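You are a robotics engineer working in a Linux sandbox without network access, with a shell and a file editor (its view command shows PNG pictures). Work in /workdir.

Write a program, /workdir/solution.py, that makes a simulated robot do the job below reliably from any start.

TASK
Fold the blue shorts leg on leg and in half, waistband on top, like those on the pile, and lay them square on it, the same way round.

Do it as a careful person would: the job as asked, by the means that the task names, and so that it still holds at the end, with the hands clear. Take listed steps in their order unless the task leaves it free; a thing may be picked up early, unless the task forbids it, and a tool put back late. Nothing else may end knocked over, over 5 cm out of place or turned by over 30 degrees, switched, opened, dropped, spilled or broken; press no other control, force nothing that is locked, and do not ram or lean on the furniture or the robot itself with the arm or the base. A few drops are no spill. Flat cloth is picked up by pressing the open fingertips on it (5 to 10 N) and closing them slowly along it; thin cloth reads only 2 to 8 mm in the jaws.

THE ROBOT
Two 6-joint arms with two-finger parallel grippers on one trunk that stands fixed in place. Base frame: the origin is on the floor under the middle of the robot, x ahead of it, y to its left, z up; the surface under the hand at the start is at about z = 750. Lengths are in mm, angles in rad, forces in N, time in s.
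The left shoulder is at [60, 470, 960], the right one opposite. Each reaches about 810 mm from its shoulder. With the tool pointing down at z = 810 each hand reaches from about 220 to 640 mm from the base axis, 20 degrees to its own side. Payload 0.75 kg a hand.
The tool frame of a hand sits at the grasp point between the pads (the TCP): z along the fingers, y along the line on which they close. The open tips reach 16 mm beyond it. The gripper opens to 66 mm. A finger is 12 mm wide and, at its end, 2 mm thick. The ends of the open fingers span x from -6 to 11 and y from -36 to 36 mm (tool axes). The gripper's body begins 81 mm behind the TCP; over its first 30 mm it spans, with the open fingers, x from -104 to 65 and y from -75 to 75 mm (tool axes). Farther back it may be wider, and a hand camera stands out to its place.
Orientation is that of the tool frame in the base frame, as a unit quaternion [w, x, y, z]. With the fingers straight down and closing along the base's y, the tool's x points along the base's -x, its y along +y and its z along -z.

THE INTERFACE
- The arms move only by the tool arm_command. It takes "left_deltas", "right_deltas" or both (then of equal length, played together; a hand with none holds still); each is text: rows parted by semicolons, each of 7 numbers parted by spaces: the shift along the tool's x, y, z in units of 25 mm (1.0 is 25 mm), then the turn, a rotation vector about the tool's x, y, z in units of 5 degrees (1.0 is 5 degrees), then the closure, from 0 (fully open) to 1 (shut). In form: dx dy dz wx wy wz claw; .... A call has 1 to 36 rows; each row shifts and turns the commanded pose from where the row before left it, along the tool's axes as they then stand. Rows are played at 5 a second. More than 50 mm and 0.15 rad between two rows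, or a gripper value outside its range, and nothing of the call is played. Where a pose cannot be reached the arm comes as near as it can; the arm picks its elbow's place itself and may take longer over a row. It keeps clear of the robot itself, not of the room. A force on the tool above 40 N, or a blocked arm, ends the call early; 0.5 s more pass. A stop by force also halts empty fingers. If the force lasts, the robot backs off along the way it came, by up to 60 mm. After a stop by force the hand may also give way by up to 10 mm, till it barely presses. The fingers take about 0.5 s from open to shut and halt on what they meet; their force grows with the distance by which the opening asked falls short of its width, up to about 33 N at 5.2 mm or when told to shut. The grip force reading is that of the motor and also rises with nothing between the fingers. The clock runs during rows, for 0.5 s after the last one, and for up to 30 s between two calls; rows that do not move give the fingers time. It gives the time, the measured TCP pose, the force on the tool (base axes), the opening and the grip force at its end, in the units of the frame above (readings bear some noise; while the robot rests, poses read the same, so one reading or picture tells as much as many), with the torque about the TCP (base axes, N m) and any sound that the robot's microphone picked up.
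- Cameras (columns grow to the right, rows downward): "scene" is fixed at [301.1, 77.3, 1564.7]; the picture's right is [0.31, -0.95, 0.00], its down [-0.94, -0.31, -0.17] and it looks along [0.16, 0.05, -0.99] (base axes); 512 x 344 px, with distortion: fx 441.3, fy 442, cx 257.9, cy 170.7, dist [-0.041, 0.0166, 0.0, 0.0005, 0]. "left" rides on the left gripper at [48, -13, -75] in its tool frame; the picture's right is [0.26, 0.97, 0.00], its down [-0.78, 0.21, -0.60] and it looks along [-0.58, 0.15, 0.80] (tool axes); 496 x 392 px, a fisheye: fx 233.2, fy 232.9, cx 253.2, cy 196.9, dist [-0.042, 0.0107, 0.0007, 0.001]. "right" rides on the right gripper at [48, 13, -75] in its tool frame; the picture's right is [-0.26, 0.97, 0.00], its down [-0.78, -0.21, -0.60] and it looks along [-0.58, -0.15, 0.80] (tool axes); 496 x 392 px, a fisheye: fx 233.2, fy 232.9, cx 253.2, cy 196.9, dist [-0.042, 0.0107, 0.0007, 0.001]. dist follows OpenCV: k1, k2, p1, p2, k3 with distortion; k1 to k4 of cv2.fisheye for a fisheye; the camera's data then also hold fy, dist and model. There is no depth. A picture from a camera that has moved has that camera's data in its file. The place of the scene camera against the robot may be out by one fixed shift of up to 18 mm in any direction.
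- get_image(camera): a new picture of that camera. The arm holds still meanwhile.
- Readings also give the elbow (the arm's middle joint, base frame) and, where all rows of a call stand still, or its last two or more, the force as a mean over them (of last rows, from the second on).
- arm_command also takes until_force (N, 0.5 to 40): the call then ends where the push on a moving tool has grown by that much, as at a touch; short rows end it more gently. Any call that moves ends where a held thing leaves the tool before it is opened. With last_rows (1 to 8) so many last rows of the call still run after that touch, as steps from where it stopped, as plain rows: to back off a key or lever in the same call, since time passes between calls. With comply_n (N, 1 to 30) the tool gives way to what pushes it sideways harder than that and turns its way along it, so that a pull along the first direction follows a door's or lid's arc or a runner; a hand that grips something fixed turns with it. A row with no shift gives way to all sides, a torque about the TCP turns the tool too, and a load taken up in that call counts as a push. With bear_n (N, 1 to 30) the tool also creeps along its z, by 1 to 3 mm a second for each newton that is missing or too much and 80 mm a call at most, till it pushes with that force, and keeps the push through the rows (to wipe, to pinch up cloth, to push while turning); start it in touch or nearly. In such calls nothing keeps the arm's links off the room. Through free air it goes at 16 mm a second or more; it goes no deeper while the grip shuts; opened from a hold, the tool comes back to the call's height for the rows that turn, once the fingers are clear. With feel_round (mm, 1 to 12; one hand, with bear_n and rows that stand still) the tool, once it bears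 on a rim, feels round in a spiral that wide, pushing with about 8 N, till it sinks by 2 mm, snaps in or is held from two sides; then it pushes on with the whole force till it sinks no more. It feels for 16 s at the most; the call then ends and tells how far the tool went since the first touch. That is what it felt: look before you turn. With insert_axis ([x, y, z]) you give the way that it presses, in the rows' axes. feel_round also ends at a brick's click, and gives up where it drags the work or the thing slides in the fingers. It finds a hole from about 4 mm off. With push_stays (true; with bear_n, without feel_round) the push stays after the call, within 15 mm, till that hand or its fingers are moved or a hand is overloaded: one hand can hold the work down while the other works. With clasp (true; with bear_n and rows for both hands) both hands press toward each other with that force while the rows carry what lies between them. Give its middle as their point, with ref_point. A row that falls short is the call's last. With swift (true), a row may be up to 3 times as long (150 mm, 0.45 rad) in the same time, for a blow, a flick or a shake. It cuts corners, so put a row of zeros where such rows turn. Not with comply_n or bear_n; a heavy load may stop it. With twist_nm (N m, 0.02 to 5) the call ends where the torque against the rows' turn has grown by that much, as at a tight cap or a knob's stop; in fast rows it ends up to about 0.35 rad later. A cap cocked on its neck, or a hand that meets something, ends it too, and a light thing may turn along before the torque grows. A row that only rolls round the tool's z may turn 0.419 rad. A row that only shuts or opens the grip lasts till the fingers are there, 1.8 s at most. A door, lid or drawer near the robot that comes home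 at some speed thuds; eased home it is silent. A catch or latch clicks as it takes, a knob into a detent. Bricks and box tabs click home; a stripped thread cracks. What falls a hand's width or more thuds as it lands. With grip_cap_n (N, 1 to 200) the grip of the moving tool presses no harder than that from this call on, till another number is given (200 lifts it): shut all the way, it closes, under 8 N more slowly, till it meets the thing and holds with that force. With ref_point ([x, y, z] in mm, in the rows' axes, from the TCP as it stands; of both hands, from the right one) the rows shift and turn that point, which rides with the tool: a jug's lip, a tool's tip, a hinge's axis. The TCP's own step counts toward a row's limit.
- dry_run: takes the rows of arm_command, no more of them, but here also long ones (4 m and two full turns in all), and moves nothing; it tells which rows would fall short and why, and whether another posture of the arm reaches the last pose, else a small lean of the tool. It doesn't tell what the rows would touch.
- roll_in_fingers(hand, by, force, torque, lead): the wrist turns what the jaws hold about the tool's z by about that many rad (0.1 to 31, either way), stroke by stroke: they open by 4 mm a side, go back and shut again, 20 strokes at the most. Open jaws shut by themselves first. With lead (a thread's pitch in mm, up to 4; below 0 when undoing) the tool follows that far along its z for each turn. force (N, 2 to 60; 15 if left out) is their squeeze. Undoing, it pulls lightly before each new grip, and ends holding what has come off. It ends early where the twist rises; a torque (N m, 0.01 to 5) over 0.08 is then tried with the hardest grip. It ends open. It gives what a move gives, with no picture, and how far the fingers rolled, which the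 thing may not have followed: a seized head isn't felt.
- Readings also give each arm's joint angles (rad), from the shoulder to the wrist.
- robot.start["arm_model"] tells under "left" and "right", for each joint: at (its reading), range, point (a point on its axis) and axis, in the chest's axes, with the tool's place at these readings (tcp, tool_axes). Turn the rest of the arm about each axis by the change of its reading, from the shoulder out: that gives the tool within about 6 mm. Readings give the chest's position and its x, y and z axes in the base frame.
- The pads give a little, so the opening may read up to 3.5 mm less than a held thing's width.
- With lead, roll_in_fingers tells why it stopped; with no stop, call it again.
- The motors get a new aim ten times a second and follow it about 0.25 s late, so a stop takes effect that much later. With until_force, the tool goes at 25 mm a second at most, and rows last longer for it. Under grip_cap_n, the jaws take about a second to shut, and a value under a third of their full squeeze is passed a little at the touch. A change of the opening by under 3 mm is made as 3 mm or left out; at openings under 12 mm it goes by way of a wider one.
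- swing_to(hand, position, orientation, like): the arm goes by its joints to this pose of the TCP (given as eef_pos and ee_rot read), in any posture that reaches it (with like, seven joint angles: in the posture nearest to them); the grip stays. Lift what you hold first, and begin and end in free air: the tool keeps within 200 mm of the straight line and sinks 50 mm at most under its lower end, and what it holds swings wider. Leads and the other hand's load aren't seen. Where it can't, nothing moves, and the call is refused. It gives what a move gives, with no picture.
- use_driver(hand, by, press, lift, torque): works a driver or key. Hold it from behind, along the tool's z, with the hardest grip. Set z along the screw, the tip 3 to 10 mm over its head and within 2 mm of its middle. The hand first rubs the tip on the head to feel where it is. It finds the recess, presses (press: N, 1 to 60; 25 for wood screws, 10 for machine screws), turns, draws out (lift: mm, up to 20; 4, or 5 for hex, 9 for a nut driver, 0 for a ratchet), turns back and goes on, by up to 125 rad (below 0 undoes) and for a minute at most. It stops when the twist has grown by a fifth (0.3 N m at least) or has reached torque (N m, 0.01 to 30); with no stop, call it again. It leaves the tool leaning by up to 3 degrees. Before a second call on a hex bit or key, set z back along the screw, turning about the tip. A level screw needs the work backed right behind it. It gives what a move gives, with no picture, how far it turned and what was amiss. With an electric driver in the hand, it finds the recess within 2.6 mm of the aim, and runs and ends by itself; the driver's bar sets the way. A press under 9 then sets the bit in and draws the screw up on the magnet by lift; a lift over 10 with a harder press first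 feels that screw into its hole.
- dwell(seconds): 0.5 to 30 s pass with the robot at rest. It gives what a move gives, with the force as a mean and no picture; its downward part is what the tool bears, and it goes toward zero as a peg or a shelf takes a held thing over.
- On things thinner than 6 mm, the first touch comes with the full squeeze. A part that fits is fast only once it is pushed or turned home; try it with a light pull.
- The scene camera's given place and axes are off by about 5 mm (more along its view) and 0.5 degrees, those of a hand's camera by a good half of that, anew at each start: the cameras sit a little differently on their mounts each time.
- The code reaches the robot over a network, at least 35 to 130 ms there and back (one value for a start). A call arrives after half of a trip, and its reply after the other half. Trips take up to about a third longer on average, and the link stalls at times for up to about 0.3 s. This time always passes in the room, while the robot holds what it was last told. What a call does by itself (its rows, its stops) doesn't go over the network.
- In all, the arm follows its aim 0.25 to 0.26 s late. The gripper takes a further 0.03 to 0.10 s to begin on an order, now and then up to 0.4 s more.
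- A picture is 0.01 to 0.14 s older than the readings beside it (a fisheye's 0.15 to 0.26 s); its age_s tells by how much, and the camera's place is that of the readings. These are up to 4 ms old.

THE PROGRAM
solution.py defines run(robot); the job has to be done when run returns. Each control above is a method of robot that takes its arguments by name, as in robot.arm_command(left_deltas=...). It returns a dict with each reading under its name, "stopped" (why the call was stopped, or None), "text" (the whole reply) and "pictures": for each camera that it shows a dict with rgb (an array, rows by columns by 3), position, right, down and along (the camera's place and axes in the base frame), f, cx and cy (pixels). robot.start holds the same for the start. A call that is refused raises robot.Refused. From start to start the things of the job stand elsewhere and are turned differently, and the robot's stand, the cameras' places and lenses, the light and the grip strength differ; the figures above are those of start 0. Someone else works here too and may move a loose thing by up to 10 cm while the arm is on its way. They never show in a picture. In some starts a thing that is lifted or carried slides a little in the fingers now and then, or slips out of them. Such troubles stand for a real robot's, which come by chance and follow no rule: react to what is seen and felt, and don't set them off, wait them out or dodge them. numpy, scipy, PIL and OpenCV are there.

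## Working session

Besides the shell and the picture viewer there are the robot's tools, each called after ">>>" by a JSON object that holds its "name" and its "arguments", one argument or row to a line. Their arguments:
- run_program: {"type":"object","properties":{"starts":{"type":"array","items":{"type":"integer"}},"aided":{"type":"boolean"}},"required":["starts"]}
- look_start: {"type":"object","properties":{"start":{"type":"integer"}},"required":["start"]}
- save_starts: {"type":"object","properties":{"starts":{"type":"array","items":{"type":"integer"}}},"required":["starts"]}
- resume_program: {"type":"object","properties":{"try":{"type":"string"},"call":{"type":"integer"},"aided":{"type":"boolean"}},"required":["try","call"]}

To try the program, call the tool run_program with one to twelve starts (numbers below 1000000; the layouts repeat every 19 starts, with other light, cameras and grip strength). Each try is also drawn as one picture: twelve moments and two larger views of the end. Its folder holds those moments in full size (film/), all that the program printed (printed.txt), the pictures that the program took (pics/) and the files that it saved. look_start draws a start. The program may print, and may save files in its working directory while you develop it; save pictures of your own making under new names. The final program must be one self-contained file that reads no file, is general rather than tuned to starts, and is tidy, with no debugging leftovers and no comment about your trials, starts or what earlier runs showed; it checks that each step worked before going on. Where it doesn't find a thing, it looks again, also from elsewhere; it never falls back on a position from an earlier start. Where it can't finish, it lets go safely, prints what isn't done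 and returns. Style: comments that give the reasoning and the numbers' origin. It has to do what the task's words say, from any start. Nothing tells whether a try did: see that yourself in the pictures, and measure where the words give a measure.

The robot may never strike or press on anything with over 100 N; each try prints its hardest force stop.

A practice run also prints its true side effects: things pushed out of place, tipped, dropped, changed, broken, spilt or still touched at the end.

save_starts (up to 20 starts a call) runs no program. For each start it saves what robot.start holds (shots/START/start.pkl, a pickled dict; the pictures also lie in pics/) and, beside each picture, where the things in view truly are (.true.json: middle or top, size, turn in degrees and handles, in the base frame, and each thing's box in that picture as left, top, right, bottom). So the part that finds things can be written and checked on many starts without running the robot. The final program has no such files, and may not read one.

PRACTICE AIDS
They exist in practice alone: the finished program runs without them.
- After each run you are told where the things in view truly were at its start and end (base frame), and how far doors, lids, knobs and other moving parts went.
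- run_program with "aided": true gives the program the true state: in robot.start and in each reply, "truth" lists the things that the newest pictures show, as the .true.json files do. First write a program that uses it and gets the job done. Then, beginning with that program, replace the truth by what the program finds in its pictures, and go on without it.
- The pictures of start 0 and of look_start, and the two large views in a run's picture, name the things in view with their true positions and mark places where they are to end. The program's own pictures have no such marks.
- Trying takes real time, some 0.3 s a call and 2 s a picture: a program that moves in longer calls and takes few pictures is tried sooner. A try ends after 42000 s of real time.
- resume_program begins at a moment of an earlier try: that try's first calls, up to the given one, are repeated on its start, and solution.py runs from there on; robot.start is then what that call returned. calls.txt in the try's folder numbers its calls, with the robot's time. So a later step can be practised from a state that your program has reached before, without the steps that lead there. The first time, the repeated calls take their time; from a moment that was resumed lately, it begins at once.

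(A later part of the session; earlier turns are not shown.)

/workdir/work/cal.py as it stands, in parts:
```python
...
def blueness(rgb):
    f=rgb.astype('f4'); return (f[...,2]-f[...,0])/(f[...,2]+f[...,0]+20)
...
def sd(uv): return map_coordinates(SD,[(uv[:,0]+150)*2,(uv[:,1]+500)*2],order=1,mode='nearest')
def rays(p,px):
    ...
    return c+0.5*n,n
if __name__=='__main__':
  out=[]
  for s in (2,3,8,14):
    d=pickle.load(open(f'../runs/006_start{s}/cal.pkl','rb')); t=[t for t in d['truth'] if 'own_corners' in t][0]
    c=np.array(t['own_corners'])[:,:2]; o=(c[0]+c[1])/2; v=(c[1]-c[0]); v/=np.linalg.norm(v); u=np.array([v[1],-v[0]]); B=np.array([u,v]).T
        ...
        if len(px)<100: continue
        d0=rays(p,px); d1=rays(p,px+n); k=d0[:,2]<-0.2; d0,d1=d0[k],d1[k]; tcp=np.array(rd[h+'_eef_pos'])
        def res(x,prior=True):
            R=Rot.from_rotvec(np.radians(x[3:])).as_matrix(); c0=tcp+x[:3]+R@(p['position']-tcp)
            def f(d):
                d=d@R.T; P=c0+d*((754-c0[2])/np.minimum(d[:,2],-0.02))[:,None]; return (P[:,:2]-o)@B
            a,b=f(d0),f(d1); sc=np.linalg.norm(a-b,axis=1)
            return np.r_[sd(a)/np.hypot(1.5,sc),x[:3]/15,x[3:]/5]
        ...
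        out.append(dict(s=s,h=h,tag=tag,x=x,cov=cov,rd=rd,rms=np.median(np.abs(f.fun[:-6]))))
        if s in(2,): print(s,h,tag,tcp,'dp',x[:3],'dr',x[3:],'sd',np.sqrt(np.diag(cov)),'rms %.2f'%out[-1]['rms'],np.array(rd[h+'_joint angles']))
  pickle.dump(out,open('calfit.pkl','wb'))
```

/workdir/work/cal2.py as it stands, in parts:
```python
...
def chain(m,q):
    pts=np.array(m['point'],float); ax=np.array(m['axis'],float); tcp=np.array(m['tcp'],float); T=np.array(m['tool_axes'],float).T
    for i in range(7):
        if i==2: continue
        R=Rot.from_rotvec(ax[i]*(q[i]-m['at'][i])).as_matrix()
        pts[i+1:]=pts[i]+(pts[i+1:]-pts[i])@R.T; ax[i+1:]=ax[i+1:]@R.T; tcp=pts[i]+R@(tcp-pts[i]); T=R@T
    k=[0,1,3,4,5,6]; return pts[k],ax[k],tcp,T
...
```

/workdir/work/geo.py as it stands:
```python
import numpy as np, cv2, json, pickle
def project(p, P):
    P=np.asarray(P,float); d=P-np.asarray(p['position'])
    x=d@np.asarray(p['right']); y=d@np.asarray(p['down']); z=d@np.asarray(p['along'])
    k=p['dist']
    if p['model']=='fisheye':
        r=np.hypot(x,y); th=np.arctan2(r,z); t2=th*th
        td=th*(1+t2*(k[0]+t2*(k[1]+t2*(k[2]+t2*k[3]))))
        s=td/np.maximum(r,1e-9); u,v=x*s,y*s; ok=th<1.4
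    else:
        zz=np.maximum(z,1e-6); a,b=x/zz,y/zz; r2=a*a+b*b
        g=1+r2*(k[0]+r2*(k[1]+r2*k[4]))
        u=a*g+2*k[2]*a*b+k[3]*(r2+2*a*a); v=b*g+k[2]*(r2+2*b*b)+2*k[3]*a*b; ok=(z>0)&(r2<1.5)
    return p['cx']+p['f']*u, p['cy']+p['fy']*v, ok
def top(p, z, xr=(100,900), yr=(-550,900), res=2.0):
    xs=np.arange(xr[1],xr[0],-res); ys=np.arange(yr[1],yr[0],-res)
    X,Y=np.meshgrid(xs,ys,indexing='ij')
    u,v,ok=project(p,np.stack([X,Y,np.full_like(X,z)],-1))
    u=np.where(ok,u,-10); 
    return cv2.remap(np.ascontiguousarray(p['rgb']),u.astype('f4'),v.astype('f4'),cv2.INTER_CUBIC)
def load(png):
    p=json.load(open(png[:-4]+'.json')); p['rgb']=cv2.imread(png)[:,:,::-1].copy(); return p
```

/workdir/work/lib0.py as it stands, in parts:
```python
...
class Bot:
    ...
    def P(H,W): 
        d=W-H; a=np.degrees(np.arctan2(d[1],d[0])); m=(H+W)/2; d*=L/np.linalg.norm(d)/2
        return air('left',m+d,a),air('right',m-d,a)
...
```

```bash
cd /workdir/work; cat > cal3.py <<'E'
from cal import *
def chain(m,q):
    pts=np.array(m['point'],float); ax=np.array(m['axis'],float); tcp=np.array(m['tcp'],float); T=np.array(m['tool_axes'],float).T
    for i in range(7):
        if i==2: continue
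        R=Rot.from_rotvec(ax[i]*(q[i]-m['at'][i])).as_matrix()
        pts[i+1:]=pts[i]+(pts[i+1:]-pts[i])@R.T; ax[i+1:]=ax[i+1:]@R.T; tcp=pts[i]+R@(tcp-pts[i]); T=R@T
    k=[0,1,3,4,5,6]; return pts[k],ax[k],tcp,T
def edge2(p):
    rgb=p['rgb'].astype('f4'); bl=blueness(p['rgb']); g=rgb.max(2)
    D=cv2.GaussianBlur(rgb[...,2]-rgb[...,0],(0,0),0.7)
    core=(bl>0.25)&(g>45); tab=(np.abs(bl)<0.12)&(rgb.min(2)>100)
    if core.sum()<200 or tab.sum()<200: return np.zeros((0,2)),np.zeros((0,2))
    k=np.median(rgb[...,2][tab]/rgb[...,0][tab]); D=cv2.GaussianBlur(rgb[...,2]-k*rgb[...,0],(0,0),0.7); lev=np.median(D[core])*0.45
    mk=(D>lev).astype('u1')
    c=np.vstack([c[:,0] for c in cv2.findContours(mk,cv2.RETR_LIST,cv2.CHAIN_APPROX_NONE)[0] if len(c)>40] or [np.zeros((0,2),int)])
    gy,gx=np.gradient(D); G=np.c_[gx[c[:,1],c[:,0]],gy[c[:,1],c[:,0]]]; m=np.linalg.norm(G,axis=1)+1e-6; n=-G/m[:,None]
    q=c+n*np.clip((D[c[:,1],c[:,0]]-lev)/m,0,1.5)[:,None]
    def at(im,q): return map_coordinates(im,[q[:,1],q[:,0]],order=1,mode='constant')
    ok=(at(rgb[...,0],q+4*n)>at(rgb[...,0],q-4*n)+25)&(np.abs(at(bl,q+5*n))<0.15)&(at(bl,q-4*n)>0.22)&(m>lev/5)
    return q[ok],n[ok]
if __name__=='__main__':
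  data={}
  for s in (2,3,8,14):
    d=pickle.load(open(f'../runs/006_start{s}/cal.pkl','rb')); t=[t for t in d['truth'] if 'own_corners' in t][0]
    c=np.array(t['own_corners'])[:,:2]; o=(c[0]+c[1])/2; v=(c[1]-c[0]); v/=np.linalg.norm(v); u=np.array([v[1],-v[0]]); B=np.array([u,v]).T
    for r in d['rec']:
        h,tag,p=r[:3]; rd=r[5] if len(r)>5 else r[3]
        px,n=edge2(p)
        if len(px)<60: continue
        px,n=px[::4],n[::4]; d0=rays(p,px); d1=rays(p,px+n); P=p['position']+d0*((754-p['position'][2])/np.minimum(d0[:,2],-0.02))[:,None]
        k=(d0[:,2]<-0.25)&(np.abs(sd((P[:,:2]-o)@B))<20+0.15*np.linalg.norm(P-p['position'],axis=1))
        if k.sum()<10: continue
        pts,ax,tcp,T=chain(d['model'][h],rd[h+'_joint angles'])
        J=np.vstack([np.cross(ax,tcp-pts).T*np.pi/180,ax.T])
        coms=[((pts[1]+pts[2])/2,1,0.8),((pts[2]+pts[4])/2,2,0.8),((pts[4]*2+tcp)/3+20*T[:,0],5,0.8)]
        tau=np.array([sum(m*np.dot(np.cross((c-pts[j])/1000,[0,0,-9.8]),ax[j]) for c,l,m in coms if l>=j) for j in range(6)])
        data.setdefault((s,h),[]).append(dict(tag=tag,d0=d0[k],d1=d1[k],c=p['position'],tcp=np.array(rd[h+'_eef_pos']),J=J,tau=tau,T=T,o=o,B=B,rd=rd,ax=ax))
  pickle.dump(data,open('caldata.pkl','wb'))
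E
python cal3.py; cat > cal4.py <<'E'
from cal import *
data=pickle.load(open('caldata.pkl','rb'))
def uvs(v,x):
    R=Rot.from_rotvec(np.radians(x[3:])).as_matrix(); c0=v['tcp']+x[:3]+R@(v['c']-v['tcp'])
    def f(d):
        d=d@R.T; P=c0+d*((754-c0[2])/np.minimum(d[:,2],-0.02))[:,None]; return (P[:,:2]-v['o'])@v['B']
    return f(v['d0']),f(v['d1'])
def r1(v,x):
    a,b=uvs(v,x); return sd(a)/np.hypot(1.5,np.linalg.norm(a-b,axis=1))
I=np.eye(6); Z=np.zeros((3,3))
def toolrot(v): return np.vstack([Z,v['T']])
def toolpos(v): return np.vstack([v['T'],Z])
def sag(v): return (v['J']*v['tau'])[:,[1,2,3,4]]
def jrot(v): return np.vstack([np.zeros((3,3)),v['ax'][3:].T])
models={'const':lambda v:I,'joint':lambda v:v['J'],'joint+sag':lambda v:np.c_[v['J'],sag(v)],'const+toolrot':lambda v:np.c_[I,toolrot(v)],'pos+toolrot':lambda v:np.c_[I[:,:3],toolrot(v)],
 'joint+toolrot':lambda v:np.c_[v['J'],toolrot(v)],'joint+sag+tool':lambda v:np.c_[v['J'],sag(v),toolrot(v),toolpos(v)],'joint+sag+toolpos':lambda v:np.c_[v['J'],sag(v),toolpos(v)],'pos+jrot':lambda v:np.c_[I[:,:3],jrot(v)],'all':lambda v:np.c_[v['J'],sag(v),toolrot(v),toolpos(v),I[:,:3]]}
if __name__=='__main__':
 for key,vs in data.items():
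    vs=[v for v in vs if v['tag'] in('air','')]; line=[]
    for name,m in models.items():
        A=[m(v) for v in vs]; x=np.zeros(A[0].shape[1])
        for fs in (5,1): f=least_squares(lambda x:np.r_[np.concatenate([r1(v,a@x) for v,a in zip(vs,A)]),x/3],x,loss='cauchy',f_scale=fs,max_nfev=25); x=f.x
        line.append(f'{name} {f.cost/len(f.fun):.3f}')
        if name=='joint+sag+tool': px=np.round(x,2).tolist()
    print(key,' | '.join(line)); print('    ',px,flush=True)
E
time python cal4.py
```

```text
(2, 'left') const 0.656 | joint 0.290 | joint+sag 0.252 | const+toolrot 0.440 | pos+toolrot 0.584 | joint+toolrot 0.269 | joint+sag+tool 0.242 | joint+sag+toolpos 0.246 | pos+jrot 0.383 | all 0.220
     [-0.05, 0.34, 0.17, -1.13, -0.8, 1.89, 0.03, -0.3, 0.51, -0.55, -0.01, 0.3, -1.89, 0.23, 1.45, -2.0]
(2, 'right') const 0.430 | joint 0.295 | joint+sag 0.257 | const+toolrot 0.415 | pos+toolrot 0.737 | joint+toolrot 0.268 | joint+sag+tool 0.217 | joint+sag+toolpos 0.222 | pos+jrot 0.298 | all 0.207
     [0.44, 2.1, -1.67, -3.2, 2.66, 0.15, -0.11, -0.15, -0.34, 0.2, -0.25, 0.14, 0.15, -1.74, 1.88, -4.13]
(3, 'left') const 0.442 | joint 0.296 | joint+sag 0.286 | const+toolrot 0.411 | pos+toolrot 0.585 | joint+toolrot 0.271 | joint+sag+tool 0.253 | joint+sag+toolpos 0.279 | pos+jrot 0.307 | all 0.207
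     [-0.95, -1.1, 0.65, 2.31, 0.49, -0.38, 0.06, -0.23, 1.3, 0.62, 0.47, 0.56, 0.38, 0.86, 0.91, -0.91]
(3, 'right') const 0.464 | joint 0.287 | joint+sag 0.268 | const+toolrot 0.342 | pos+toolrot 0.435 | joint+toolrot 0.283 | joint+sag+tool 0.238 | joint+sag+toolpos 0.245 | pos+jrot 0.332 | all 0.168
     [-0.3, -2.61, 1.91, 0.81, -0.53, -2.41, 0.1, -0.28, 2.71, 2.05, -0.2, 0.23, -2.42, 0.1, -0.63, 10.19]
(8, 'left') const 0.609 | joint 0.416 | joint+sag 0.408 | const+toolrot 0.540 | pos+toolrot 0.619 | joint+toolrot 0.400 | joint+sag+tool 0.326 | joint+sag+toolpos 0.377 | pos+jrot 0.503 | all 0.274
     [0.26, 1.03, -1.92, -1.07, -0.06, 0.86, 0.02, -0.04, -0.68, -0.39, 0.84, 0.83, -0.86, -5.42, 3.96, -2.5]
(8, 'right') const 0.347 | joint 0.334 | joint+sag 0.310 | const+toolrot 0.254 | pos+toolrot 0.447 | joint+toolrot 0.332 | joint+sag+tool 0.250 | joint+sag+toolpos 0.271 | pos+jrot 0.276 | all 0.232
     [-0.72, 1.11, -0.21, 1.33, 0.91, 2.13, -0.09, -0.29, 1.7, 0.18, -0.48, 0.33, 2.12, -1.82, -6.24, -0.41]
(14, 'left') const 0.574 | joint 0.383 | joint+sag 0.331 | const+toolrot 0.551 | pos+toolrot 0.900 | joint+toolrot 0.344 | joint+sag+tool 0.247 | joint+sag+toolpos 0.290 | pos+jrot 0.423 | all 0.205
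     [-1.62, -0.89, -0.13, 3.57, 1.51, 1.47, 0.08, -0.24, -0.57, 0.41, 0.81, 0.62, -1.47, 1.83, 6.24, 1.25]
(14, 'right') const 0.573 | joint 0.401 | joint+sag 0.353 | const+toolrot 0.533 | pos+toolrot 0.647 | joint+toolrot 0.389 | joint+sag+tool 0.305 | joint+sag+toolpos 0.309 | pos+jrot 0.400 | all 0.234
     [0.03, 0.59, -0.52, 0.8, -1.57, -1.1, -0.06, 0.03, 0.57, -1.08, -0.3, 0.05, -1.1, 1.93, -4.61, -8.17]
real	0m45.520s
user	1m29.829s
sys	0m0.156s
```

```bash
cd /workdir/work; cat > cal5.py <<'E'
from cal4 import *
ms={'joint+pos':lambda v:np.c_[v['J'],I[:,:3]],'joint+pos+sag':lambda v:np.c_[v['J'],I[:,:3],sag(v)[:,:2]],'all':models['all']}
allp=[]
for key,vs in data.items():
    vs=[v for v in vs if v['tag'] in('air','')]; line=[]
    for name,m in ms.items():
        A=[m(v) for v in vs]; x=np.zeros(A[0].shape[1])
        for fs in (5,1): f=least_squares(lambda x:np.r_[np.concatenate([r1(v,a@x) for v,a in zip(vs,A)]),x/3],x,loss='cauchy',f_scale=fs,max_nfev=25); x=f.x
        line.append(f'{name} {f.cost/len(f.fun):.3f}')
        if name=='joint+pos+sag': px=np.round(x,2).tolist()
    print(key,' | '.join(line),px,flush=True)
    for v,a in zip(vs,A):
        p,q=uvs(v,a@x); k=np.linalg.norm(p-q,axis=1)<2.5; allp.append(p[k])
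P=np.vstack(allp); im=np.full((1100,1400,3),255,'u1')
cv2.polylines(im,[np.round(np.c_[700-poly[:,1]*2,1040-poly[:,0]*2]).astype('i4')],True,(0,0,255))
for u,v in P:
    r,c=int(1040-2*u),int(700-2*v)
    if 0<=r<1100 and 0<=c<1400: im[r,c]=0
cv2.imwrite('v.png',im); np.save('edgepts.npy',P)
E
python cal5.py
```

```text
(2, 'left') joint+pos 0.252 | joint+pos+sag 0.231 | all 0.220 [0.15, 1.28, -0.33, -1.15, -0.43, 3.74, -2.66, 3.95, 1.86, -0.03, -0.4]
(2, 'right') joint+pos 0.254 | joint+pos+sag 0.244 | all 0.207 [0.59, 1.73, -0.98, -2.91, 2.6, 0.14, 4.28, 1.44, 4.66, -0.08, -0.28]
(3, 'left') joint+pos 0.267 | joint+pos+sag 0.263 | all 0.207 [-0.95, 0.51, -0.98, 2.84, 0.83, -1.03, -1.86, 4.37, 1.07, -0.05, -0.06]
(3, 'right') joint+pos 0.242 | joint+pos+sag 0.234 | all 0.168 [-0.61, 0.62, -0.47, 0.89, -0.32, -5.05, -5.13, -3.24, -2.45, -0.08, -0.15]
(8, 'left') joint+pos 0.332 | joint+pos+sag 0.310 | all 0.274 [-0.07, 3.37, -2.82, -0.22, -0.79, 1.11, -8.29, 8.55, 8.1, -0.16, -0.03]
(8, 'right') joint+pos 0.287 | joint+pos+sag 0.258 | all 0.232 [-0.26, 2.65, -2.55, 1.64, 0.86, 4.59, 0.64, -12.22, 3.7, -0.18, 0.1]
(14, 'left') joint+pos 0.288 | joint+pos+sag 0.286 | all 0.205 [-1.49, 1.37, -2.05, 4.09, 1.02, 2.61, -6.76, 9.76, 2.93, -0.06, 0.03]
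(14, 'right') joint+pos 0.266 | joint+pos+sag 0.246 | all 0.234 [-0.62, 1.84, -1.6, 0.82, -1.23, -2.63, -11.28, -5.07, 7.91, -0.11, -0.11]
```

View /workdir/work/v.png

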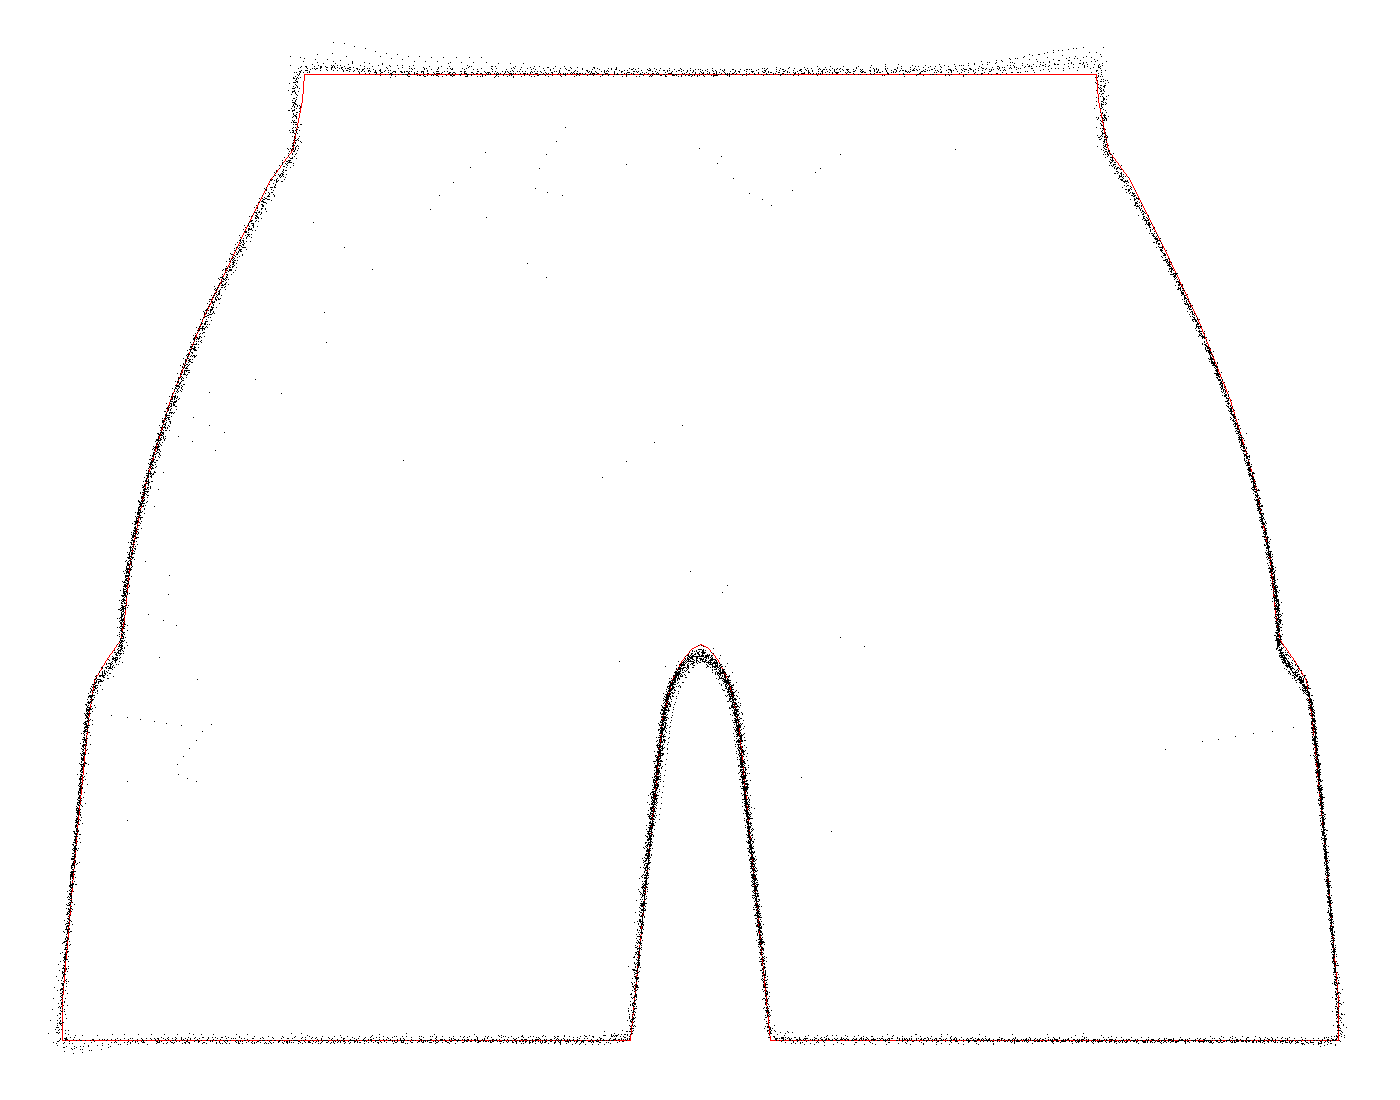

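```bash
mkdir -p /workdir/src; cd /workdir/src; cat > a_core.py <<'E'
import cv2
import numpy as np
from scipy.ndimage import distance_transform_edt, map_coordinates
from scipy.optimize import least_squares
from scipy.spatial.transform import Rotation

TABLE = 750.0        # height of the table top
CLOTH = 754.0        # height at which the outline of flat cloth shows
TIP = 16.0           # the fingertips reach this far beyond the TCP
WRIST = 216.0        # fingertips to wrist centre
ARM_SPAN = 585.0     # shoulder to wrist centre: 606 when stretched, less a margin
UP = np.array([0.0, 0.0, 1.0])
HANDS = ('left', 'right')


class Trouble(Exception):
    """A step did not work."""


# ---------------------------------------------------------------- geometry

def turn(vector):
    """Rotation matrix of a rotation vector in rad."""
    return cv2.Rodrigues(np.asarray(vector, float))[0]


def turn_between(a, b):
    """Rotation vector, in the axes of a, that takes orientation a to b."""
    return Rotation.from_matrix(a.T @ b).as_rotvec()


def heading(degrees):
    a = np.radians(degrees)
    return np.array([np.cos(a), np.sin(a), 0.0])


def bearing(vector):
    return float(np.degrees(np.arctan2(vector[1], vector[0])))


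def at_height(point, z):
    return np.array([point[0], point[1], z], float)


def orient(yaw=0.0, lean=0.0, toward=0.0):
    """Fingers down, closing across the heading `yaw`, their tips then leant toward `toward`."""
    return turn(np.radians(lean) * heading(toward - 90)) @ turn(np.radians(yaw) * UP) @ np.diag([-1.0, 1.0, -1.0])


class Frame:
    """A place on the table: u runs along the heading `yaw`, v to the left of it."""

    def __init__(self, x, y, yaw):
        self.origin, self.yaw = np.array([x, y, 0.0]), float(yaw)
        self.u, self.v = heading(yaw), heading(yaw + 90)

    def point(self, u, v, z=CLOTH):
        return self.origin + u * self.u + v * self.v + z * UP

    def local(self, points):
        return (np.asarray(points)[..., :2] - self.origin[:2]) @ np.array([self.u[:2], self.v[:2]]).T

    def values(self):
        return np.array([self.origin[0], self.origin[1], self.yaw])


# -------------------------------------------------------------------- arms

class Arm:
    """Kinematics of one arm, and the difference between its readings and where it truly is.

    That difference is modelled as six joint offsets (degrees) and one shift (mm), which are
    measured at every start. Poses are pairs (point between the fingertips, orientation).
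    """
    JOINTS = [0, 1, 3, 4, 5, 6]   # the third of the seven listed joints is fixed

    def __init__(self, name, start):
        model = start['arm_model'][name]
        chest, axes = np.array(start['chest position']), np.array(start['chest axes'])
        self.name = name
        self.points = chest + np.array(model['point'])[self.JOINTS] @ axes
        self.axes = np.array(model['axis'])[self.JOINTS] @ axes
        self.tool = (np.array(model['tool_axes']) @ axes).T
        self.tip = chest + np.array(model['tcp']) @ axes + TIP * self.tool[:, 2]
        self.zero = np.array(model['at'])[self.JOINTS]
        self.limits = np.array(model['range'])[self.JOINTS].T
        self.shoulder = self.points[1]
        self.offsets = np.zeros(9)
        self.read(start)
        self.command = self.reading
        self.claw = 1 - self.gap / 66

    def read(self, reply):
        w, x, y, z = reply[self.name + '_ee_rot']
        rotation = Rotation.from_quat([x, y, z, w]).as_matrix()
        self.reading = (np.array(reply[self.name + '_eef_pos']) + TIP * rotation[:, 2], rotation)
        self.joints = np.array(reply[self.name + '_joint angles'])[self.JOINTS]
        self.gap = reply[self.name + '_finger_gap']
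        self.squeeze = reply[self.name + '_finger_force']
        self.force = np.array(reply[self.name + '_ft_force'])
        self.torque = np.array(reply[self.name + '_ft_torque'])

    def chain(self, joints):
        """Fingertip pose and its Jacobian (per rad) at these joint angles."""
        points, axes = np.vstack([self.points, self.tip]), np.vstack([self.axes, self.tool.T])
        for i, angle in enumerate(joints - self.zero):
            rotation = turn(axes[i] / np.linalg.norm(axes[i]) * angle)
            points[i + 1:] = points[i] + (points[i + 1:] - points[i]) @ rotation.T
            axes[i + 1:] = axes[i + 1:] @ rotation.T
        return points[6], axes[6:].T, np.vstack([np.cross(axes[:6], points[6] - points[:6]).T, axes[:6].T])

    def solve(self, pose, joints):
        """Joint angles for a pose, by damped Newton steps from `joints`."""
        weight = np.array([1, 1, 1, 300, 300, 300])
        for _ in range(40):
            tip, rotation, jacobian = self.chain(joints)
            miss = np.r_[pose[0] - tip, rotation @ turn_between(rotation, pose[1])] * weight
            jacobian = jacobian * weight[:, None]
            step = np.linalg.solve(jacobian.T @ jacobian + 400 * np.eye(6), jacobian.T @ miss)
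            joints = np.clip(joints + step / max(1, np.abs(step).max() / 0.3), *self.limits)
            if np.abs(step).max() < 0.003:
                break
        return joints

    def sensitivity(self, joints):
        """How the nine offsets shift (mm) and turn (degrees) the fingertips."""
        jacobian = self.chain(joints)[2]
        jacobian[:3] *= np.pi / 180
        return np.c_[jacobian, np.eye(6)[:, :3]]

    def pose(self):
        """Where the hand truly is."""
        error = self.sensitivity(self.joints) @ self.offsets
        return self.reading[0] + error[:3], turn(np.radians(error[3:])) @ self.reading[1]

    def as_read(self, pose, joints):
        """The reading, and the joint angles, at which the hand truly has this pose."""
        reading = pose
        for _ in range(2):
            joints = self.solve(reading, joints)
            error = self.sensitivity(joints) @ self.offsets
            reading = (pose[0] - error[:3], turn(-np.radians(error[3:])) @ pose[1])
        return reading, joints

    def reaches(self, tip, rotation, span=ARM_SPAN):
        return np.linalg.norm(tip - WRIST * rotation[:, 2] - self.shoulder) < span

    def outstretched(self, tip, yaw, span=ARM_SPAN - 10):
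        """Pose at `tip` that leans away from the shoulder no more than reach demands."""
        tip = np.asarray(tip, float)
        for lean in range(0, 66):
            rotation = orient(yaw, lean, bearing(tip - self.shoulder))
            if self.reaches(tip, rotation, span):
                break
        return tip, rotation

    def level(self, tip, yaw):
        """Pose at `tip` with both fingertips at one height, or None where there is none."""
        toward = yaw if heading(yaw) @ (tip - self.shoulder) > 0 else yaw + 180
        for lean in range(0, 42, 2):
            rotation = orient(yaw, lean, toward)
            if self.reaches(tip, rotation):
                return np.asarray(tip, float), rotation
        return None


class Hands:
    """Moves the two arms through true poses."""

    def __init__(self, robot):
        self.robot = robot
        self.arms = {name: Arm(name, robot.start) for name in HANDS}
        self.time = robot.start['t']

    def __getitem__(self, name):
        return self.arms[name]

    def play(self, paths, **options):
        """Plays rows (tip, orientation, closure) given as readings; tells why it stopped, if so."""
        for first in range(0, len(next(iter(paths.values()))), 36):
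            texts = {}
            for name, path in paths.items():
                arm, rows = self[name], []
                for tip, rotation, arm.claw in path[first:first + 36]:
                    old_tip, old = arm.command
                    shift = old.T @ (tip - old_tip - TIP * (rotation - old)[:, 2]) / 25
                    rows.append(' '.join('%.4f' % v for v in (*shift, *np.degrees(turn_between(old, rotation)) / 5, arm.claw)))
                    arm.command = (tip, rotation)
                texts[name + '_deltas'] = '; '.join(rows)
            reply = self.robot.arm_command(**texts, **options)
            self.time = reply['t']
            for arm in self.arms.values():
                arm.read(reply)
            if reply['stopped']:
                for name in paths:
                    self[name].command = self[name].reading
                return reply['stopped']
        return None

    def follow(self, ways, step=44.0, hold=0, **options):
        """Straight moves through waypoints given as readings; the hands pass theirs together."""
        last = {name: (*self[name].command, self[name].claw) for name in ways}
        paths = {name: [] for name in ways}
        for goals in zip(*ways.values()):
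            spins = [turn_between(last[name][1], goal[1]) for name, goal in zip(ways, goals)]
            # Rows may be 50 mm and 0.15 rad long.
            rows = max(max(np.linalg.norm(goal[0] - last[name][0]) / step, np.linalg.norm(spin) / 0.14)
                       for name, goal, spin in zip(ways, goals, spins))
            rows = max(1, int(np.ceil(rows)))
            for name, goal, spin in zip(ways, goals, spins):
                tip, rotation, claw = last[name]
                last[name] = (goal[0], goal[1], goal[2] if len(goal) > 2 else claw)
                paths[name] += [(tip + (goal[0] - tip) * s, rotation @ turn(spin * s), claw + (last[name][2] - claw) * s)
                                for s in np.arange(1, rows + 1) / rows]
        return self.play({name: path + path[-1:] * hold for name, path in paths.items()}, **options)

    def move(self, ways, **options):
        """Like follow, through true poses (tip, orientation[, closure])."""
        readings = {}
        for name, way in ways.items():
            joints, readings[name] = self[name].joints, []
            for goal in way:
                reading, joints = self[name].as_read(goal[:2], joints)
                readings[name].append((*reading, *goal[2:]))
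        return self.follow(readings, **options)

    def shift(self, shifts, claw=None, **options):
        """Moves hands by these vectors from where they are told to be."""
        return self.follow({name: [(self[name].command[0] + by, self[name].command[1], self[name].claw if claw is None else claw)]
                            for name, by in shifts.items()}, **options)

    def settle(self, poses, tolerance=2.0, tries=3):
        """Friction leaves the hand up to 10 mm off its command: aim past by what is missing."""
        for _ in range(tries):
            ways = {}
            for name, (tip, rotation) in poses.items():
                arm = self[name]
                now = arm.pose()
                miss, spin = tip - now[0], turn_between(now[1], rotation)
                if np.linalg.norm(miss * [1, 1, 0.5]) > tolerance or np.linalg.norm(spin) > 0.02:
                    ways[name] = [(arm.command[0] + miss * min(1, 25 / np.linalg.norm(miss)), arm.command[1] @ turn(spin))]
            if not ways:
                return
            self.follow(ways)

    def resync(self, *names):
        """After contact the command is not known exactly; in free air it is near the reading."""
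        for name in names:
            self[name].command = self[name].reading

    def bear(self, name, closures, force):
        """Presses straight down with that force, for one still row per closure."""
        arm = self[name]
        before = arm.reading[0]
        self.play({name: [(*arm.command, closure) for closure in closures]},
                  bear_n=force, insert_axis=[float(v) for v in arm.command[1].T @ -UP])
        # The soft arm presses with its command about 1.2 mm per newton below the hand.
        arm.command = (at_height(arm.command[0], arm.reading[0][2] - 1.2 * force), arm.command[1])
        return before[2] - arm.reading[0][2]
E
cat > b_vision.py <<'E'


# ------------------------------------------------------------------ vision

def sample(image, pixels):
    return map_coordinates(image, [pixels[..., 1], pixels[..., 0]], order=1, mode='constant')


class View:
    """A picture, with its camera placed as the present calibration has it."""

    def __init__(self, picture, mount):
        self.picture, self.mount = picture, mount
        self.rgb = np.asarray(picture['rgb'], np.float32)
        self.given = (np.array(picture['position'], float), np.array([picture[k] for k in ('right', 'down', 'along')], float))
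        self.focal, self.centre = np.array([picture['f'], picture['fy']]), np.array([picture['cx'], picture['cy']])
        if isinstance(mount, Arm):
            self.pivot, self.sensitivity = mount.reading[0], mount.sensitivity(mount.joints)
        else:
            self.pivot, self.sensitivity = self.given[0], np.eye(6)
        red, blue = self.rgb[..., 0], self.rgb[..., 2]
        # Blue cloth gives about 0.4 here, the table about 0 and the beige pile about -0.15.
        self.tint = (blue - red) / (blue + red + 20)
        self.edge_rays = self.rays(np.array(self.blue_edge()))

    def camera(self, offsets=None):
        error = self.sensitivity @ (self.mount.offsets if offsets is None else offsets)
        rotation = turn(np.radians(error[3:]))
        return self.pivot + error[:3] + rotation @ (self.given[0] - self.pivot), self.given[1] @ rotation.T

    def distort(self, rays):
        k, (x, y, z) = self.picture['dist'], np.moveaxis(rays, -1, 0)
        if self.picture['model'] == 'fisheye':
            r = np.maximum(np.hypot(x, y), 1e-9)
            angle = np.arctan2(r, z)
            t = angle * angle
            scale = angle * (1 + t * (k[0] + t * (k[1] + t * (k[2] + t * k[3])))) / r
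            return np.stack([x * scale, y * scale], -1)
        x, y = x / np.maximum(z, 1e-6), y / np.maximum(z, 1e-6)
        t = np.minimum(x * x + y * y, 1.5)
        scale = 1 + t * (k[0] + t * (k[1] + t * k[4]))
        return np.stack([x * scale + 2 * k[2] * x * y + k[3] * (t + 2 * x * x),
                         y * scale + 2 * k[3] * x * y + k[2] * (t + 2 * y * y)], -1)

    def rays(self, pixels):
        """Directions, in the camera's axes, in which these pixels look."""
        wanted = (pixels - self.centre) / self.focal
        guess = wanted
        for _ in range(8):
            r = np.maximum(np.linalg.norm(guess, axis=-1, keepdims=True), 1e-9)
            angle = r if self.picture['model'] == 'fisheye' else np.arctan(r)
            rays = np.concatenate([guess / r * np.sin(angle), np.cos(angle)], -1)
            guess = guess + wanted - self.distort(rays)
        return rays

    def pixels(self, points):
        position, axes = self.camera()
        return self.distort((points - position) @ axes.T) * self.focal + self.centre

    def ground(self, rays, z, offsets=None):
        """Where rays meet the level plane at z."""
        position, axes = self.camera(offsets)
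        rays = rays @ axes
        return position + rays * ((z - position[2]) / np.minimum(rays[..., 2:], -0.05))

    def blue_edge(self):
        """Pixels where blue cloth meets something light, and their neighbours one pixel outward."""
        red, blue = self.rgb[..., 0], self.rgb[..., 2]
        cloth = (self.tint > 0.25) & (blue > 45)
        table = (np.abs(self.tint) < 0.12) & (self.rgb.min(2) > 80)
        if cloth.sum() < 200 or table.sum() < 200:
            return np.zeros((2, 0, 2))
        # This measure is zero on the table, lit or shaded, and linear across a blurred edge.
        excess = cv2.GaussianBlur(blue - float(np.median(blue[table] / red[table])) * red, (0, 0), 0.7)
        level = 0.45 * np.median(excess[cloth])
        contours = cv2.findContours((excess > level).astype(np.uint8), cv2.RETR_LIST, cv2.CHAIN_APPROX_NONE)[0]
        pixels = np.vstack([c[::3, 0] for c in contours if len(c) > 40] + [np.zeros((0, 2), int)])
        slope = np.stack([sample(g, pixels) for g in np.gradient(excess)[::-1]], -1)
        steep = np.linalg.norm(slope, axis=1, keepdims=True) + 1e-6
        out = -slope / steep
        pixels = pixels + out * np.clip((sample(excess, pixels)[:, None] - level) / steep, 0, 1.5)
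        # Edges against the black fingers and arms are not the cloth's own.
        own = ((sample(red, pixels + 4 * out) > sample(red, pixels - 4 * out) + 20) & (steep[:, 0] > level / 5)
               & (sample(self.tint, pixels + 5 * out) < 0.15) & (sample(self.tint, pixels - 4 * out) > 0.22))
        return pixels[own], pixels[own] + out[own]

    def edge(self, z=CLOTH, offsets=None):
        """The cloth's edge on the plane at z, with each point's uncertainty in mm."""
        points, beside = self.ground(self.edge_rays, z, offsets)
        return points, np.hypot(1.5, np.linalg.norm(points - beside, axis=1))

    def colours(self, points):
        """Colours seen at these points; black outside the picture."""
        pixels = self.pixels(points)
        return np.stack([sample(self.rgb[..., i], pixels) for i in range(3)], -1)


class SceneMount:
    """The fixed camera's error: a shift (mm) and a turn (degrees)."""
    offsets = np.zeros(6)


class Outline:
    """A polygon in (u, v) with its signed distance map."""

    def __init__(self, corners):
        self.corners = np.array(corners, float)
        self.low = self.corners.min(0) - 150
        mask = np.zeros(np.ceil(self.corners.max(0) + 150 - self.low).astype(int), np.uint8)
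        cv2.fillPoly(mask, [np.round((self.corners - self.low)[:, ::-1] * 8).astype(np.int32)], 1, shift=3)
        self.map = np.where(mask, 1 - distance_transform_edt(mask), distance_transform_edt(1 - mask))

    def distance(self, uv):
        return map_coordinates(self.map, np.moveaxis(uv - self.low, -1, 0), order=1, mode='nearest')


# One half of the flat shorts, measured in pictures: u from the hems to the waist, v from the
# centre seam. The points run from the crotch round the hem and the hip to the waist.
HALF = [(193, 0), (191, 6), (186, 11), (178, 15), (160, 19), (100, 25), (0, 35), (0, 319), (20, 319), (100, 312),
        (160, 306), (177, 303), (193, 291), (200, 289), (240, 285), (280, 277), (320, 264), (360, 248), (400, 228),
        (430, 213), (445, 203), (486, 201), (483, 120), (483, 0)]
FLAT = Outline(HALF + [(u, -v) for u, v in HALF[-2:0:-1]])


def blue_and_bare(colours):
    """Which colours are blue cloth, and which surely are not (the black robot is neither)."""
    tint = (colours[..., 2] - colours[..., 0]) / (colours[..., 2] + colours[..., 0] + 20)
    return (tint > 0.22) & (colours[..., 2] > 40), (tint < 0.15) & (colours.max(-1) > 90)


def search(views, outline, around, spread):
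    """Coarse pose of an outline: the one that agrees best with the blue area, within `spread`."""
    grid = np.stack(np.meshgrid(np.arange(100, 950, 12.0), np.arange(-650, 950, 12.0), [CLOTH]), -1).reshape(-1, 3)
    votes = np.zeros(len(grid))
    for view in views:
        blue, bare = blue_and_bare(view.colours(grid))
        position = view.camera()[0]
        votes += (blue * 1.0 - bare) * ((position[2] - CLOTH) / np.linalg.norm(grid - position, axis=1) > 0.4)
    grid, votes = grid[votes != 0], np.sign(votes[votes != 0])
    best, spread = around.values(), np.array(spread, float)
    for _ in range(4):
        tries = best + np.stack(np.meshgrid(*[np.linspace(-1, 1, 7)] * 3), -1).reshape(-1, 3) * spread
        best = max(tries, key=lambda pose: votes @ (outline.distance(Frame(*pose).local(grid)) < 0))
        spread = spread / 2.5
    return Frame(*best)


def calibrate(views, shorts):
    """Fits the flat shorts' pose and the errors of the arms and the scene camera to the outline seen.

    Returns the pose and each view's median misfit, in units of its uncertainty.
    """
    mounts = list(dict.fromkeys(view.mount for view in views))
    # Spread of the errors: degrees per joint and mm for an arm; mm and degrees for the scene camera.
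    spreads = [[1, 1.5, 1.5, 2.5, 1.5, 3.5, 7, 7, 7] if isinstance(m, Arm) else [10, 10, 10, 0.5, 0.5, 0.5] for m in mounts]
    cuts = np.cumsum([3] + [len(s) for s in spreads])[:-1]

    def misfits(x):
        pose, *parts = np.split(x, cuts)
        frame, found = Frame(*pose), []
        for view in views:
            points, blur = view.edge(CLOTH, parts[mounts.index(view.mount)])
            found.append(FLAT.distance(frame.local(points)) / blur)
        return found

    def residuals(x, scale):
        parts = np.split(x, cuts)[1:]
        # Neighbouring edge points err alike, so about ten of them count as one measurement.
        misfit = np.concatenate(misfits(x))
        misfit = np.sign(misfit) * scale * np.sqrt(np.log1p((misfit / scale) ** 2) / 10)
        # The fingertips themselves are only some millimetres off, however the joints share the error.
        tips = [view.sensitivity[:3] @ parts[mounts.index(view.mount)] / 15 for view in views if isinstance(view.mount, Arm)]
        return np.concatenate([misfit, x[3:] / np.concatenate(spreads), *tips])

    x = np.concatenate([shorts.values()] + [m.offsets for m in mounts])
    for scale in (8.0, 3.0, 1.0):
        x = least_squares(residuals, x, args=(scale,), max_nfev=15).x
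    for mount, part in zip(mounts, np.split(x, cuts)[1:]):
        mount.offsets = part
    return Frame(*x[:3]), [np.median(np.abs(m)) if len(m) else 0.0 for m in misfits(x)]


def fit(views, outline, frame, keep, z=CLOTH):
    """Refines an outline's pose on those edge points whose (u, v) pass `keep`.

    Returns the pose and the (u, v) of the points that agree with it.
    """
    points, blur = (np.concatenate(part) for part in zip(*(view.edge(z) for view in views)))
    for scale in (8.0, 3.0, 1.0):
        uv = frame.local(points)
        used = keep(*uv.T) & (np.abs(outline.distance(uv)) < 60)
        if used.sum() < 15:
            return frame, uv[:0]
        frame = Frame(*least_squares(lambda pose: outline.distance(Frame(*pose).local(points[used])) / blur[used],
                                     frame.values(), loss='cauchy', f_scale=scale).x)
    uv = frame.local(points[used])
    return frame, uv[np.abs(outline.distance(uv)) < 2 * blur[used]]
E
cd ../work; cat > t1.py <<'E'
import pickle,time,sys
exec(open('../src/a_core.py').read()+open('../src/b_vision.py').read())
np.set_printoptions(precision=1,suppress=True,linewidth=200)
def truthframe(tr):
    t=[t for t in tr if 'own_corners' in t][0]; c=np.array(t['own_corners'])[:,:2]; o=(c[0]+c[1])/2
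    return Frame(*o,bearing(c[1]-c[0])-90)
import json
for s in range(19):
    st=pickle.load(open(f'../shots/{s}/start.pkl','rb')); T=truthframe(json.load(open(f'../shots/{s}/pics/000_scene.true.json'))['things'])
    arms={h:Arm(h,st) for h in HANDS}; t0=time.time()
    views=[View(st['pictures']['scene'],SceneMount())]+[View(st['pictures'][h],arms[h]) for h in HANDS]
    f0=search(views,FLAT,Frame(250,0,0),(150,250,40)); t1=time.time()
    f,m=calibrate(views,f0)
    print(s,T.values(),'coarse',f0.values()-T.values(),'fine',f.values()-T.values(),np.round(m,2).tolist(),[v.edge_rays.shape[1] for v in views],'%.1f %.1f'%(t1-t0,time.time()-t1),[ (a.sensitivity(a.joints)@a.offsets) for a in arms.values()])
E
python t1.py
```

```text
0 [260.5 122.5   3. ] coarse [  1.5 -11.2   1.4] fine [-0.3 -0.1  0.3] [0.23, 0.17, 0.16] [284, 288, 268] 1.8 0.4 [array([ 1.5,  5.3,  2.7,  0.6, -0.7,  0.5]), array([-0.7,  3.6,  6.5,  1.9,  1.6,  1.2])]
1 [ 258.5 -144.     8.2] coarse [-20.5  19.3  -1.6] fine [-5.6 -4.4 -0.1] [0.35, 0.2, 0.26] [206, 277, 228] 1.7 0.4 [array([-4.6,  7.5,  4.8,  0.1,  2.7,  0.5]), array([  5.6, -13.4,   9. ,  -4.6,  -4.1,  -0.7])]
2 [224.   71.   -1.6] coarse [ 0.8 12.3 -1.6] fine [-1.4 -2.6 -0.1] [0.2, 0.18, 0.22] [316, 74, 235] 1.7 0.4 [array([ 5.1,  3.1,  1.4,  0.6, -1.1,  3.3]), array([ 5.5, -5.4,  2.9, -2.9, -1.6,  0.1])]
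3 [260.5 122.5   3. ] coarse [ 6.3 -0.5 -1.2] fine [-1.1 -3.1 -0.1] [0.15, 0.29, 0.2] [354, 203, 262] 1.1 0.4 [array([-1.1, -2.2,  5.9, -2.9,  1.1,  0.4]), array([-1. , -0.7,  3. ,  1.2,  0.1,  4.4])]
4 [210.5 -77.5   3. ] coarse [-5.7  7.5 -4.1] fine [-3.9 -4.3  0.2] [0.14, 0.2, 0.18] [190, 229, 205] 0.9 0.3 [array([-4.2,  1.8,  5.1, -0.9,  1.7,  3.5]), array([ 3.6, -3.5,  1.6, -0.2, -1.8, -0.8])]
5 [246.5  93.5   2.6] coarse [-5.3 -4.8  1. ] fine [ 0.7 -4.1  0.8] [0.14, 0.19, 0.08] [255, 238, 232] 1.3 0.4 [array([ 2.6, -4.2,  5.9, -1.4, -0.7,  2.2]), array([-2.2, -4.9,  8.5,  0.5, -0. , -2.6])]
6 [210.5  72.5   3. ] coarse [ 6.3 -2.5  0.4] fine [ 2.2 -3.8  0. ] [0.26, 0.22, 0.13] [216, 281, 278] 1.1 0.3 [array([-7.9, -0.5, 12.1, -2.7,  3.6,  4. ]), array([-1.8,  3. ,  7.7,  2.6, -0.1,  0.5])]
7 [214.5  47.    2.1] coarse [-9.7  3.  -0.8] fine [-3.1 -3.4  0.5] [0.19, 0.26, 0.24] [239, 191, 196] 1.3 0.3 [array([-3.1,  5.3,  4. , -1. ,  2.3,  2.9]), array([-1.4,  2.1,  6.3,  1.3, -0.7, -0.4])]
8 [193.   18.   -0.2] coarse [-1.8  0.7  1.7] fine [-3.4  3.2 -0.1] [0.23, 0.22, 0.16] [203, 162, 196] 1.1 0.3 [array([ 4.3,  3.2,  4.8, -0.7, -0.9,  1.3]), array([ 0.9, -2.1,  1.8,  1. ,  1.6, -5.1])]
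9 [198.5  42.5   3.3] coarse [-11.7 -22.5   4.4] fine [0.4 0.6 0.1] [0.22, 0.25, 0.09] [226, 213, 198] 1.2 0.3 [array([ 7.2,  7.2,  3.6,  2.3, -2.7, -0.6]), array([-1.6,  3.6,  6.5,  1.9,  0.4, -2.5])]
10 [210.5  72.5   3. ] coarse [ 2.3 -9.2 -0.6] fine [-6.3 -5.1  0.4] [0.31, 0.21, 0.2] [203, 174, 184] 0.9 0.4 [array([-4.4,  3.6,  2.4,  0.7,  2. ,  1.2]), array([ 3.5, -9.5,  5.2, -1.9, -0.2,  0.9])]
11 [210.5 -77.5   3. ] coarse [ 0.7 -5.8  2.3] fine [-5.5 -1.3  0.4] [0.17, 0.21, 0.2] [232, 193, 114] 1.1 0.3 [array([-2.6,  0.9,  1.6,  0.4,  0.5,  0.5]), array([ 6.2, -2.9,  1.9, -0.2, -1.6,  0.8])]
12 [233. -11.   0.] coarse [ 0.2  5.7 -0.4] fine [-3.8 -2.2  0.4] [0.14, 0.25, 0.13] [277, 251, 249] 1.1 0.3 [array([-4.8,  1.9,  5.1, -1.6,  1.7, -2.6]), array([-1.7, -2.2,  5. ,  0.3,  0.1,  3.2])]
13 [221.5  48.5   0.8] coarse [-15.1  -7.2   0.6] fine [ 0.9 -5.8  0.6] [0.17, 0.21, 0.15] [243, 217, 271] 0.9 0.3 [array([ 4.5, -8.9,  5.5, -2.7, -1.2,  0.8]), array([ 1.1,  6.1,  7.3,  2.8, -1.8, -0.5])]
14 [ 211.5 -111.5    3.3] coarse [-8.3  0.2 -1. ] fine [-4.7 -2.5  0.2] [0.19, 0.25, 0.17] [282, 234, 205] 1.1 0.4 [array([-8.1,  2.3,  7.3, -2.1,  3.6,  4. ]), array([ 0.9,  0.7,  7.2,  1.9, -0.4,  1.9])]
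15 [194.5  -7.    2.3] coarse [-10.9  12.3  -1.8] fine [-3.1  0.1 -0.6] [0.19, 0.2, 0.24] [224, 202, 152] 1.1 0.3 [array([-1.1, -1.3,  2.6, -1.5,  1.1,  3.3]), array([ 9.7, -7.9,  3.6, -1.9, -3.2, -1. ])]
16 [231.  -15.    0.2] coarse [-11.    7.   -2.1] fine [ 0.3 -2.7 -0.4] [0.22, 0.2, 0.17] [282, 187, 251] 1.2 0.3 [array([ 5.2,  0.2,  3. ,  0.3, -1.7, -0.4]), array([ 6.5, -2.4,  2.6, -1.3, -2.6, -0.7])]
17 [210.5 122.5   3. ] coarse [-5.7 10.8  0.2] fine [-6.2  4.1 -0. ] [0.37, 0.27, 0.22] [234, 249, 269] 1.2 0.3 [array([-1.6,  6.6,  2.5,  0. , -0.3, -0.5]), array([  1.4, -11.7,   4.2,  -3.3,   0.5,   5.3])]
18 [210.5  72.5   3. ] coarse [-26.5  10.8  -3. ] fine [-7.5 -0.4  0.2] [0.18, 0.21, 0.19] [210, 147, 269] 1.4 0.3 [array([ 4.2, 11.7, -0.7,  3.1, -1. ,  2.5]), array([ 1.7, -8.3,  2.7, -3. , -1.4,  2.9])]
```

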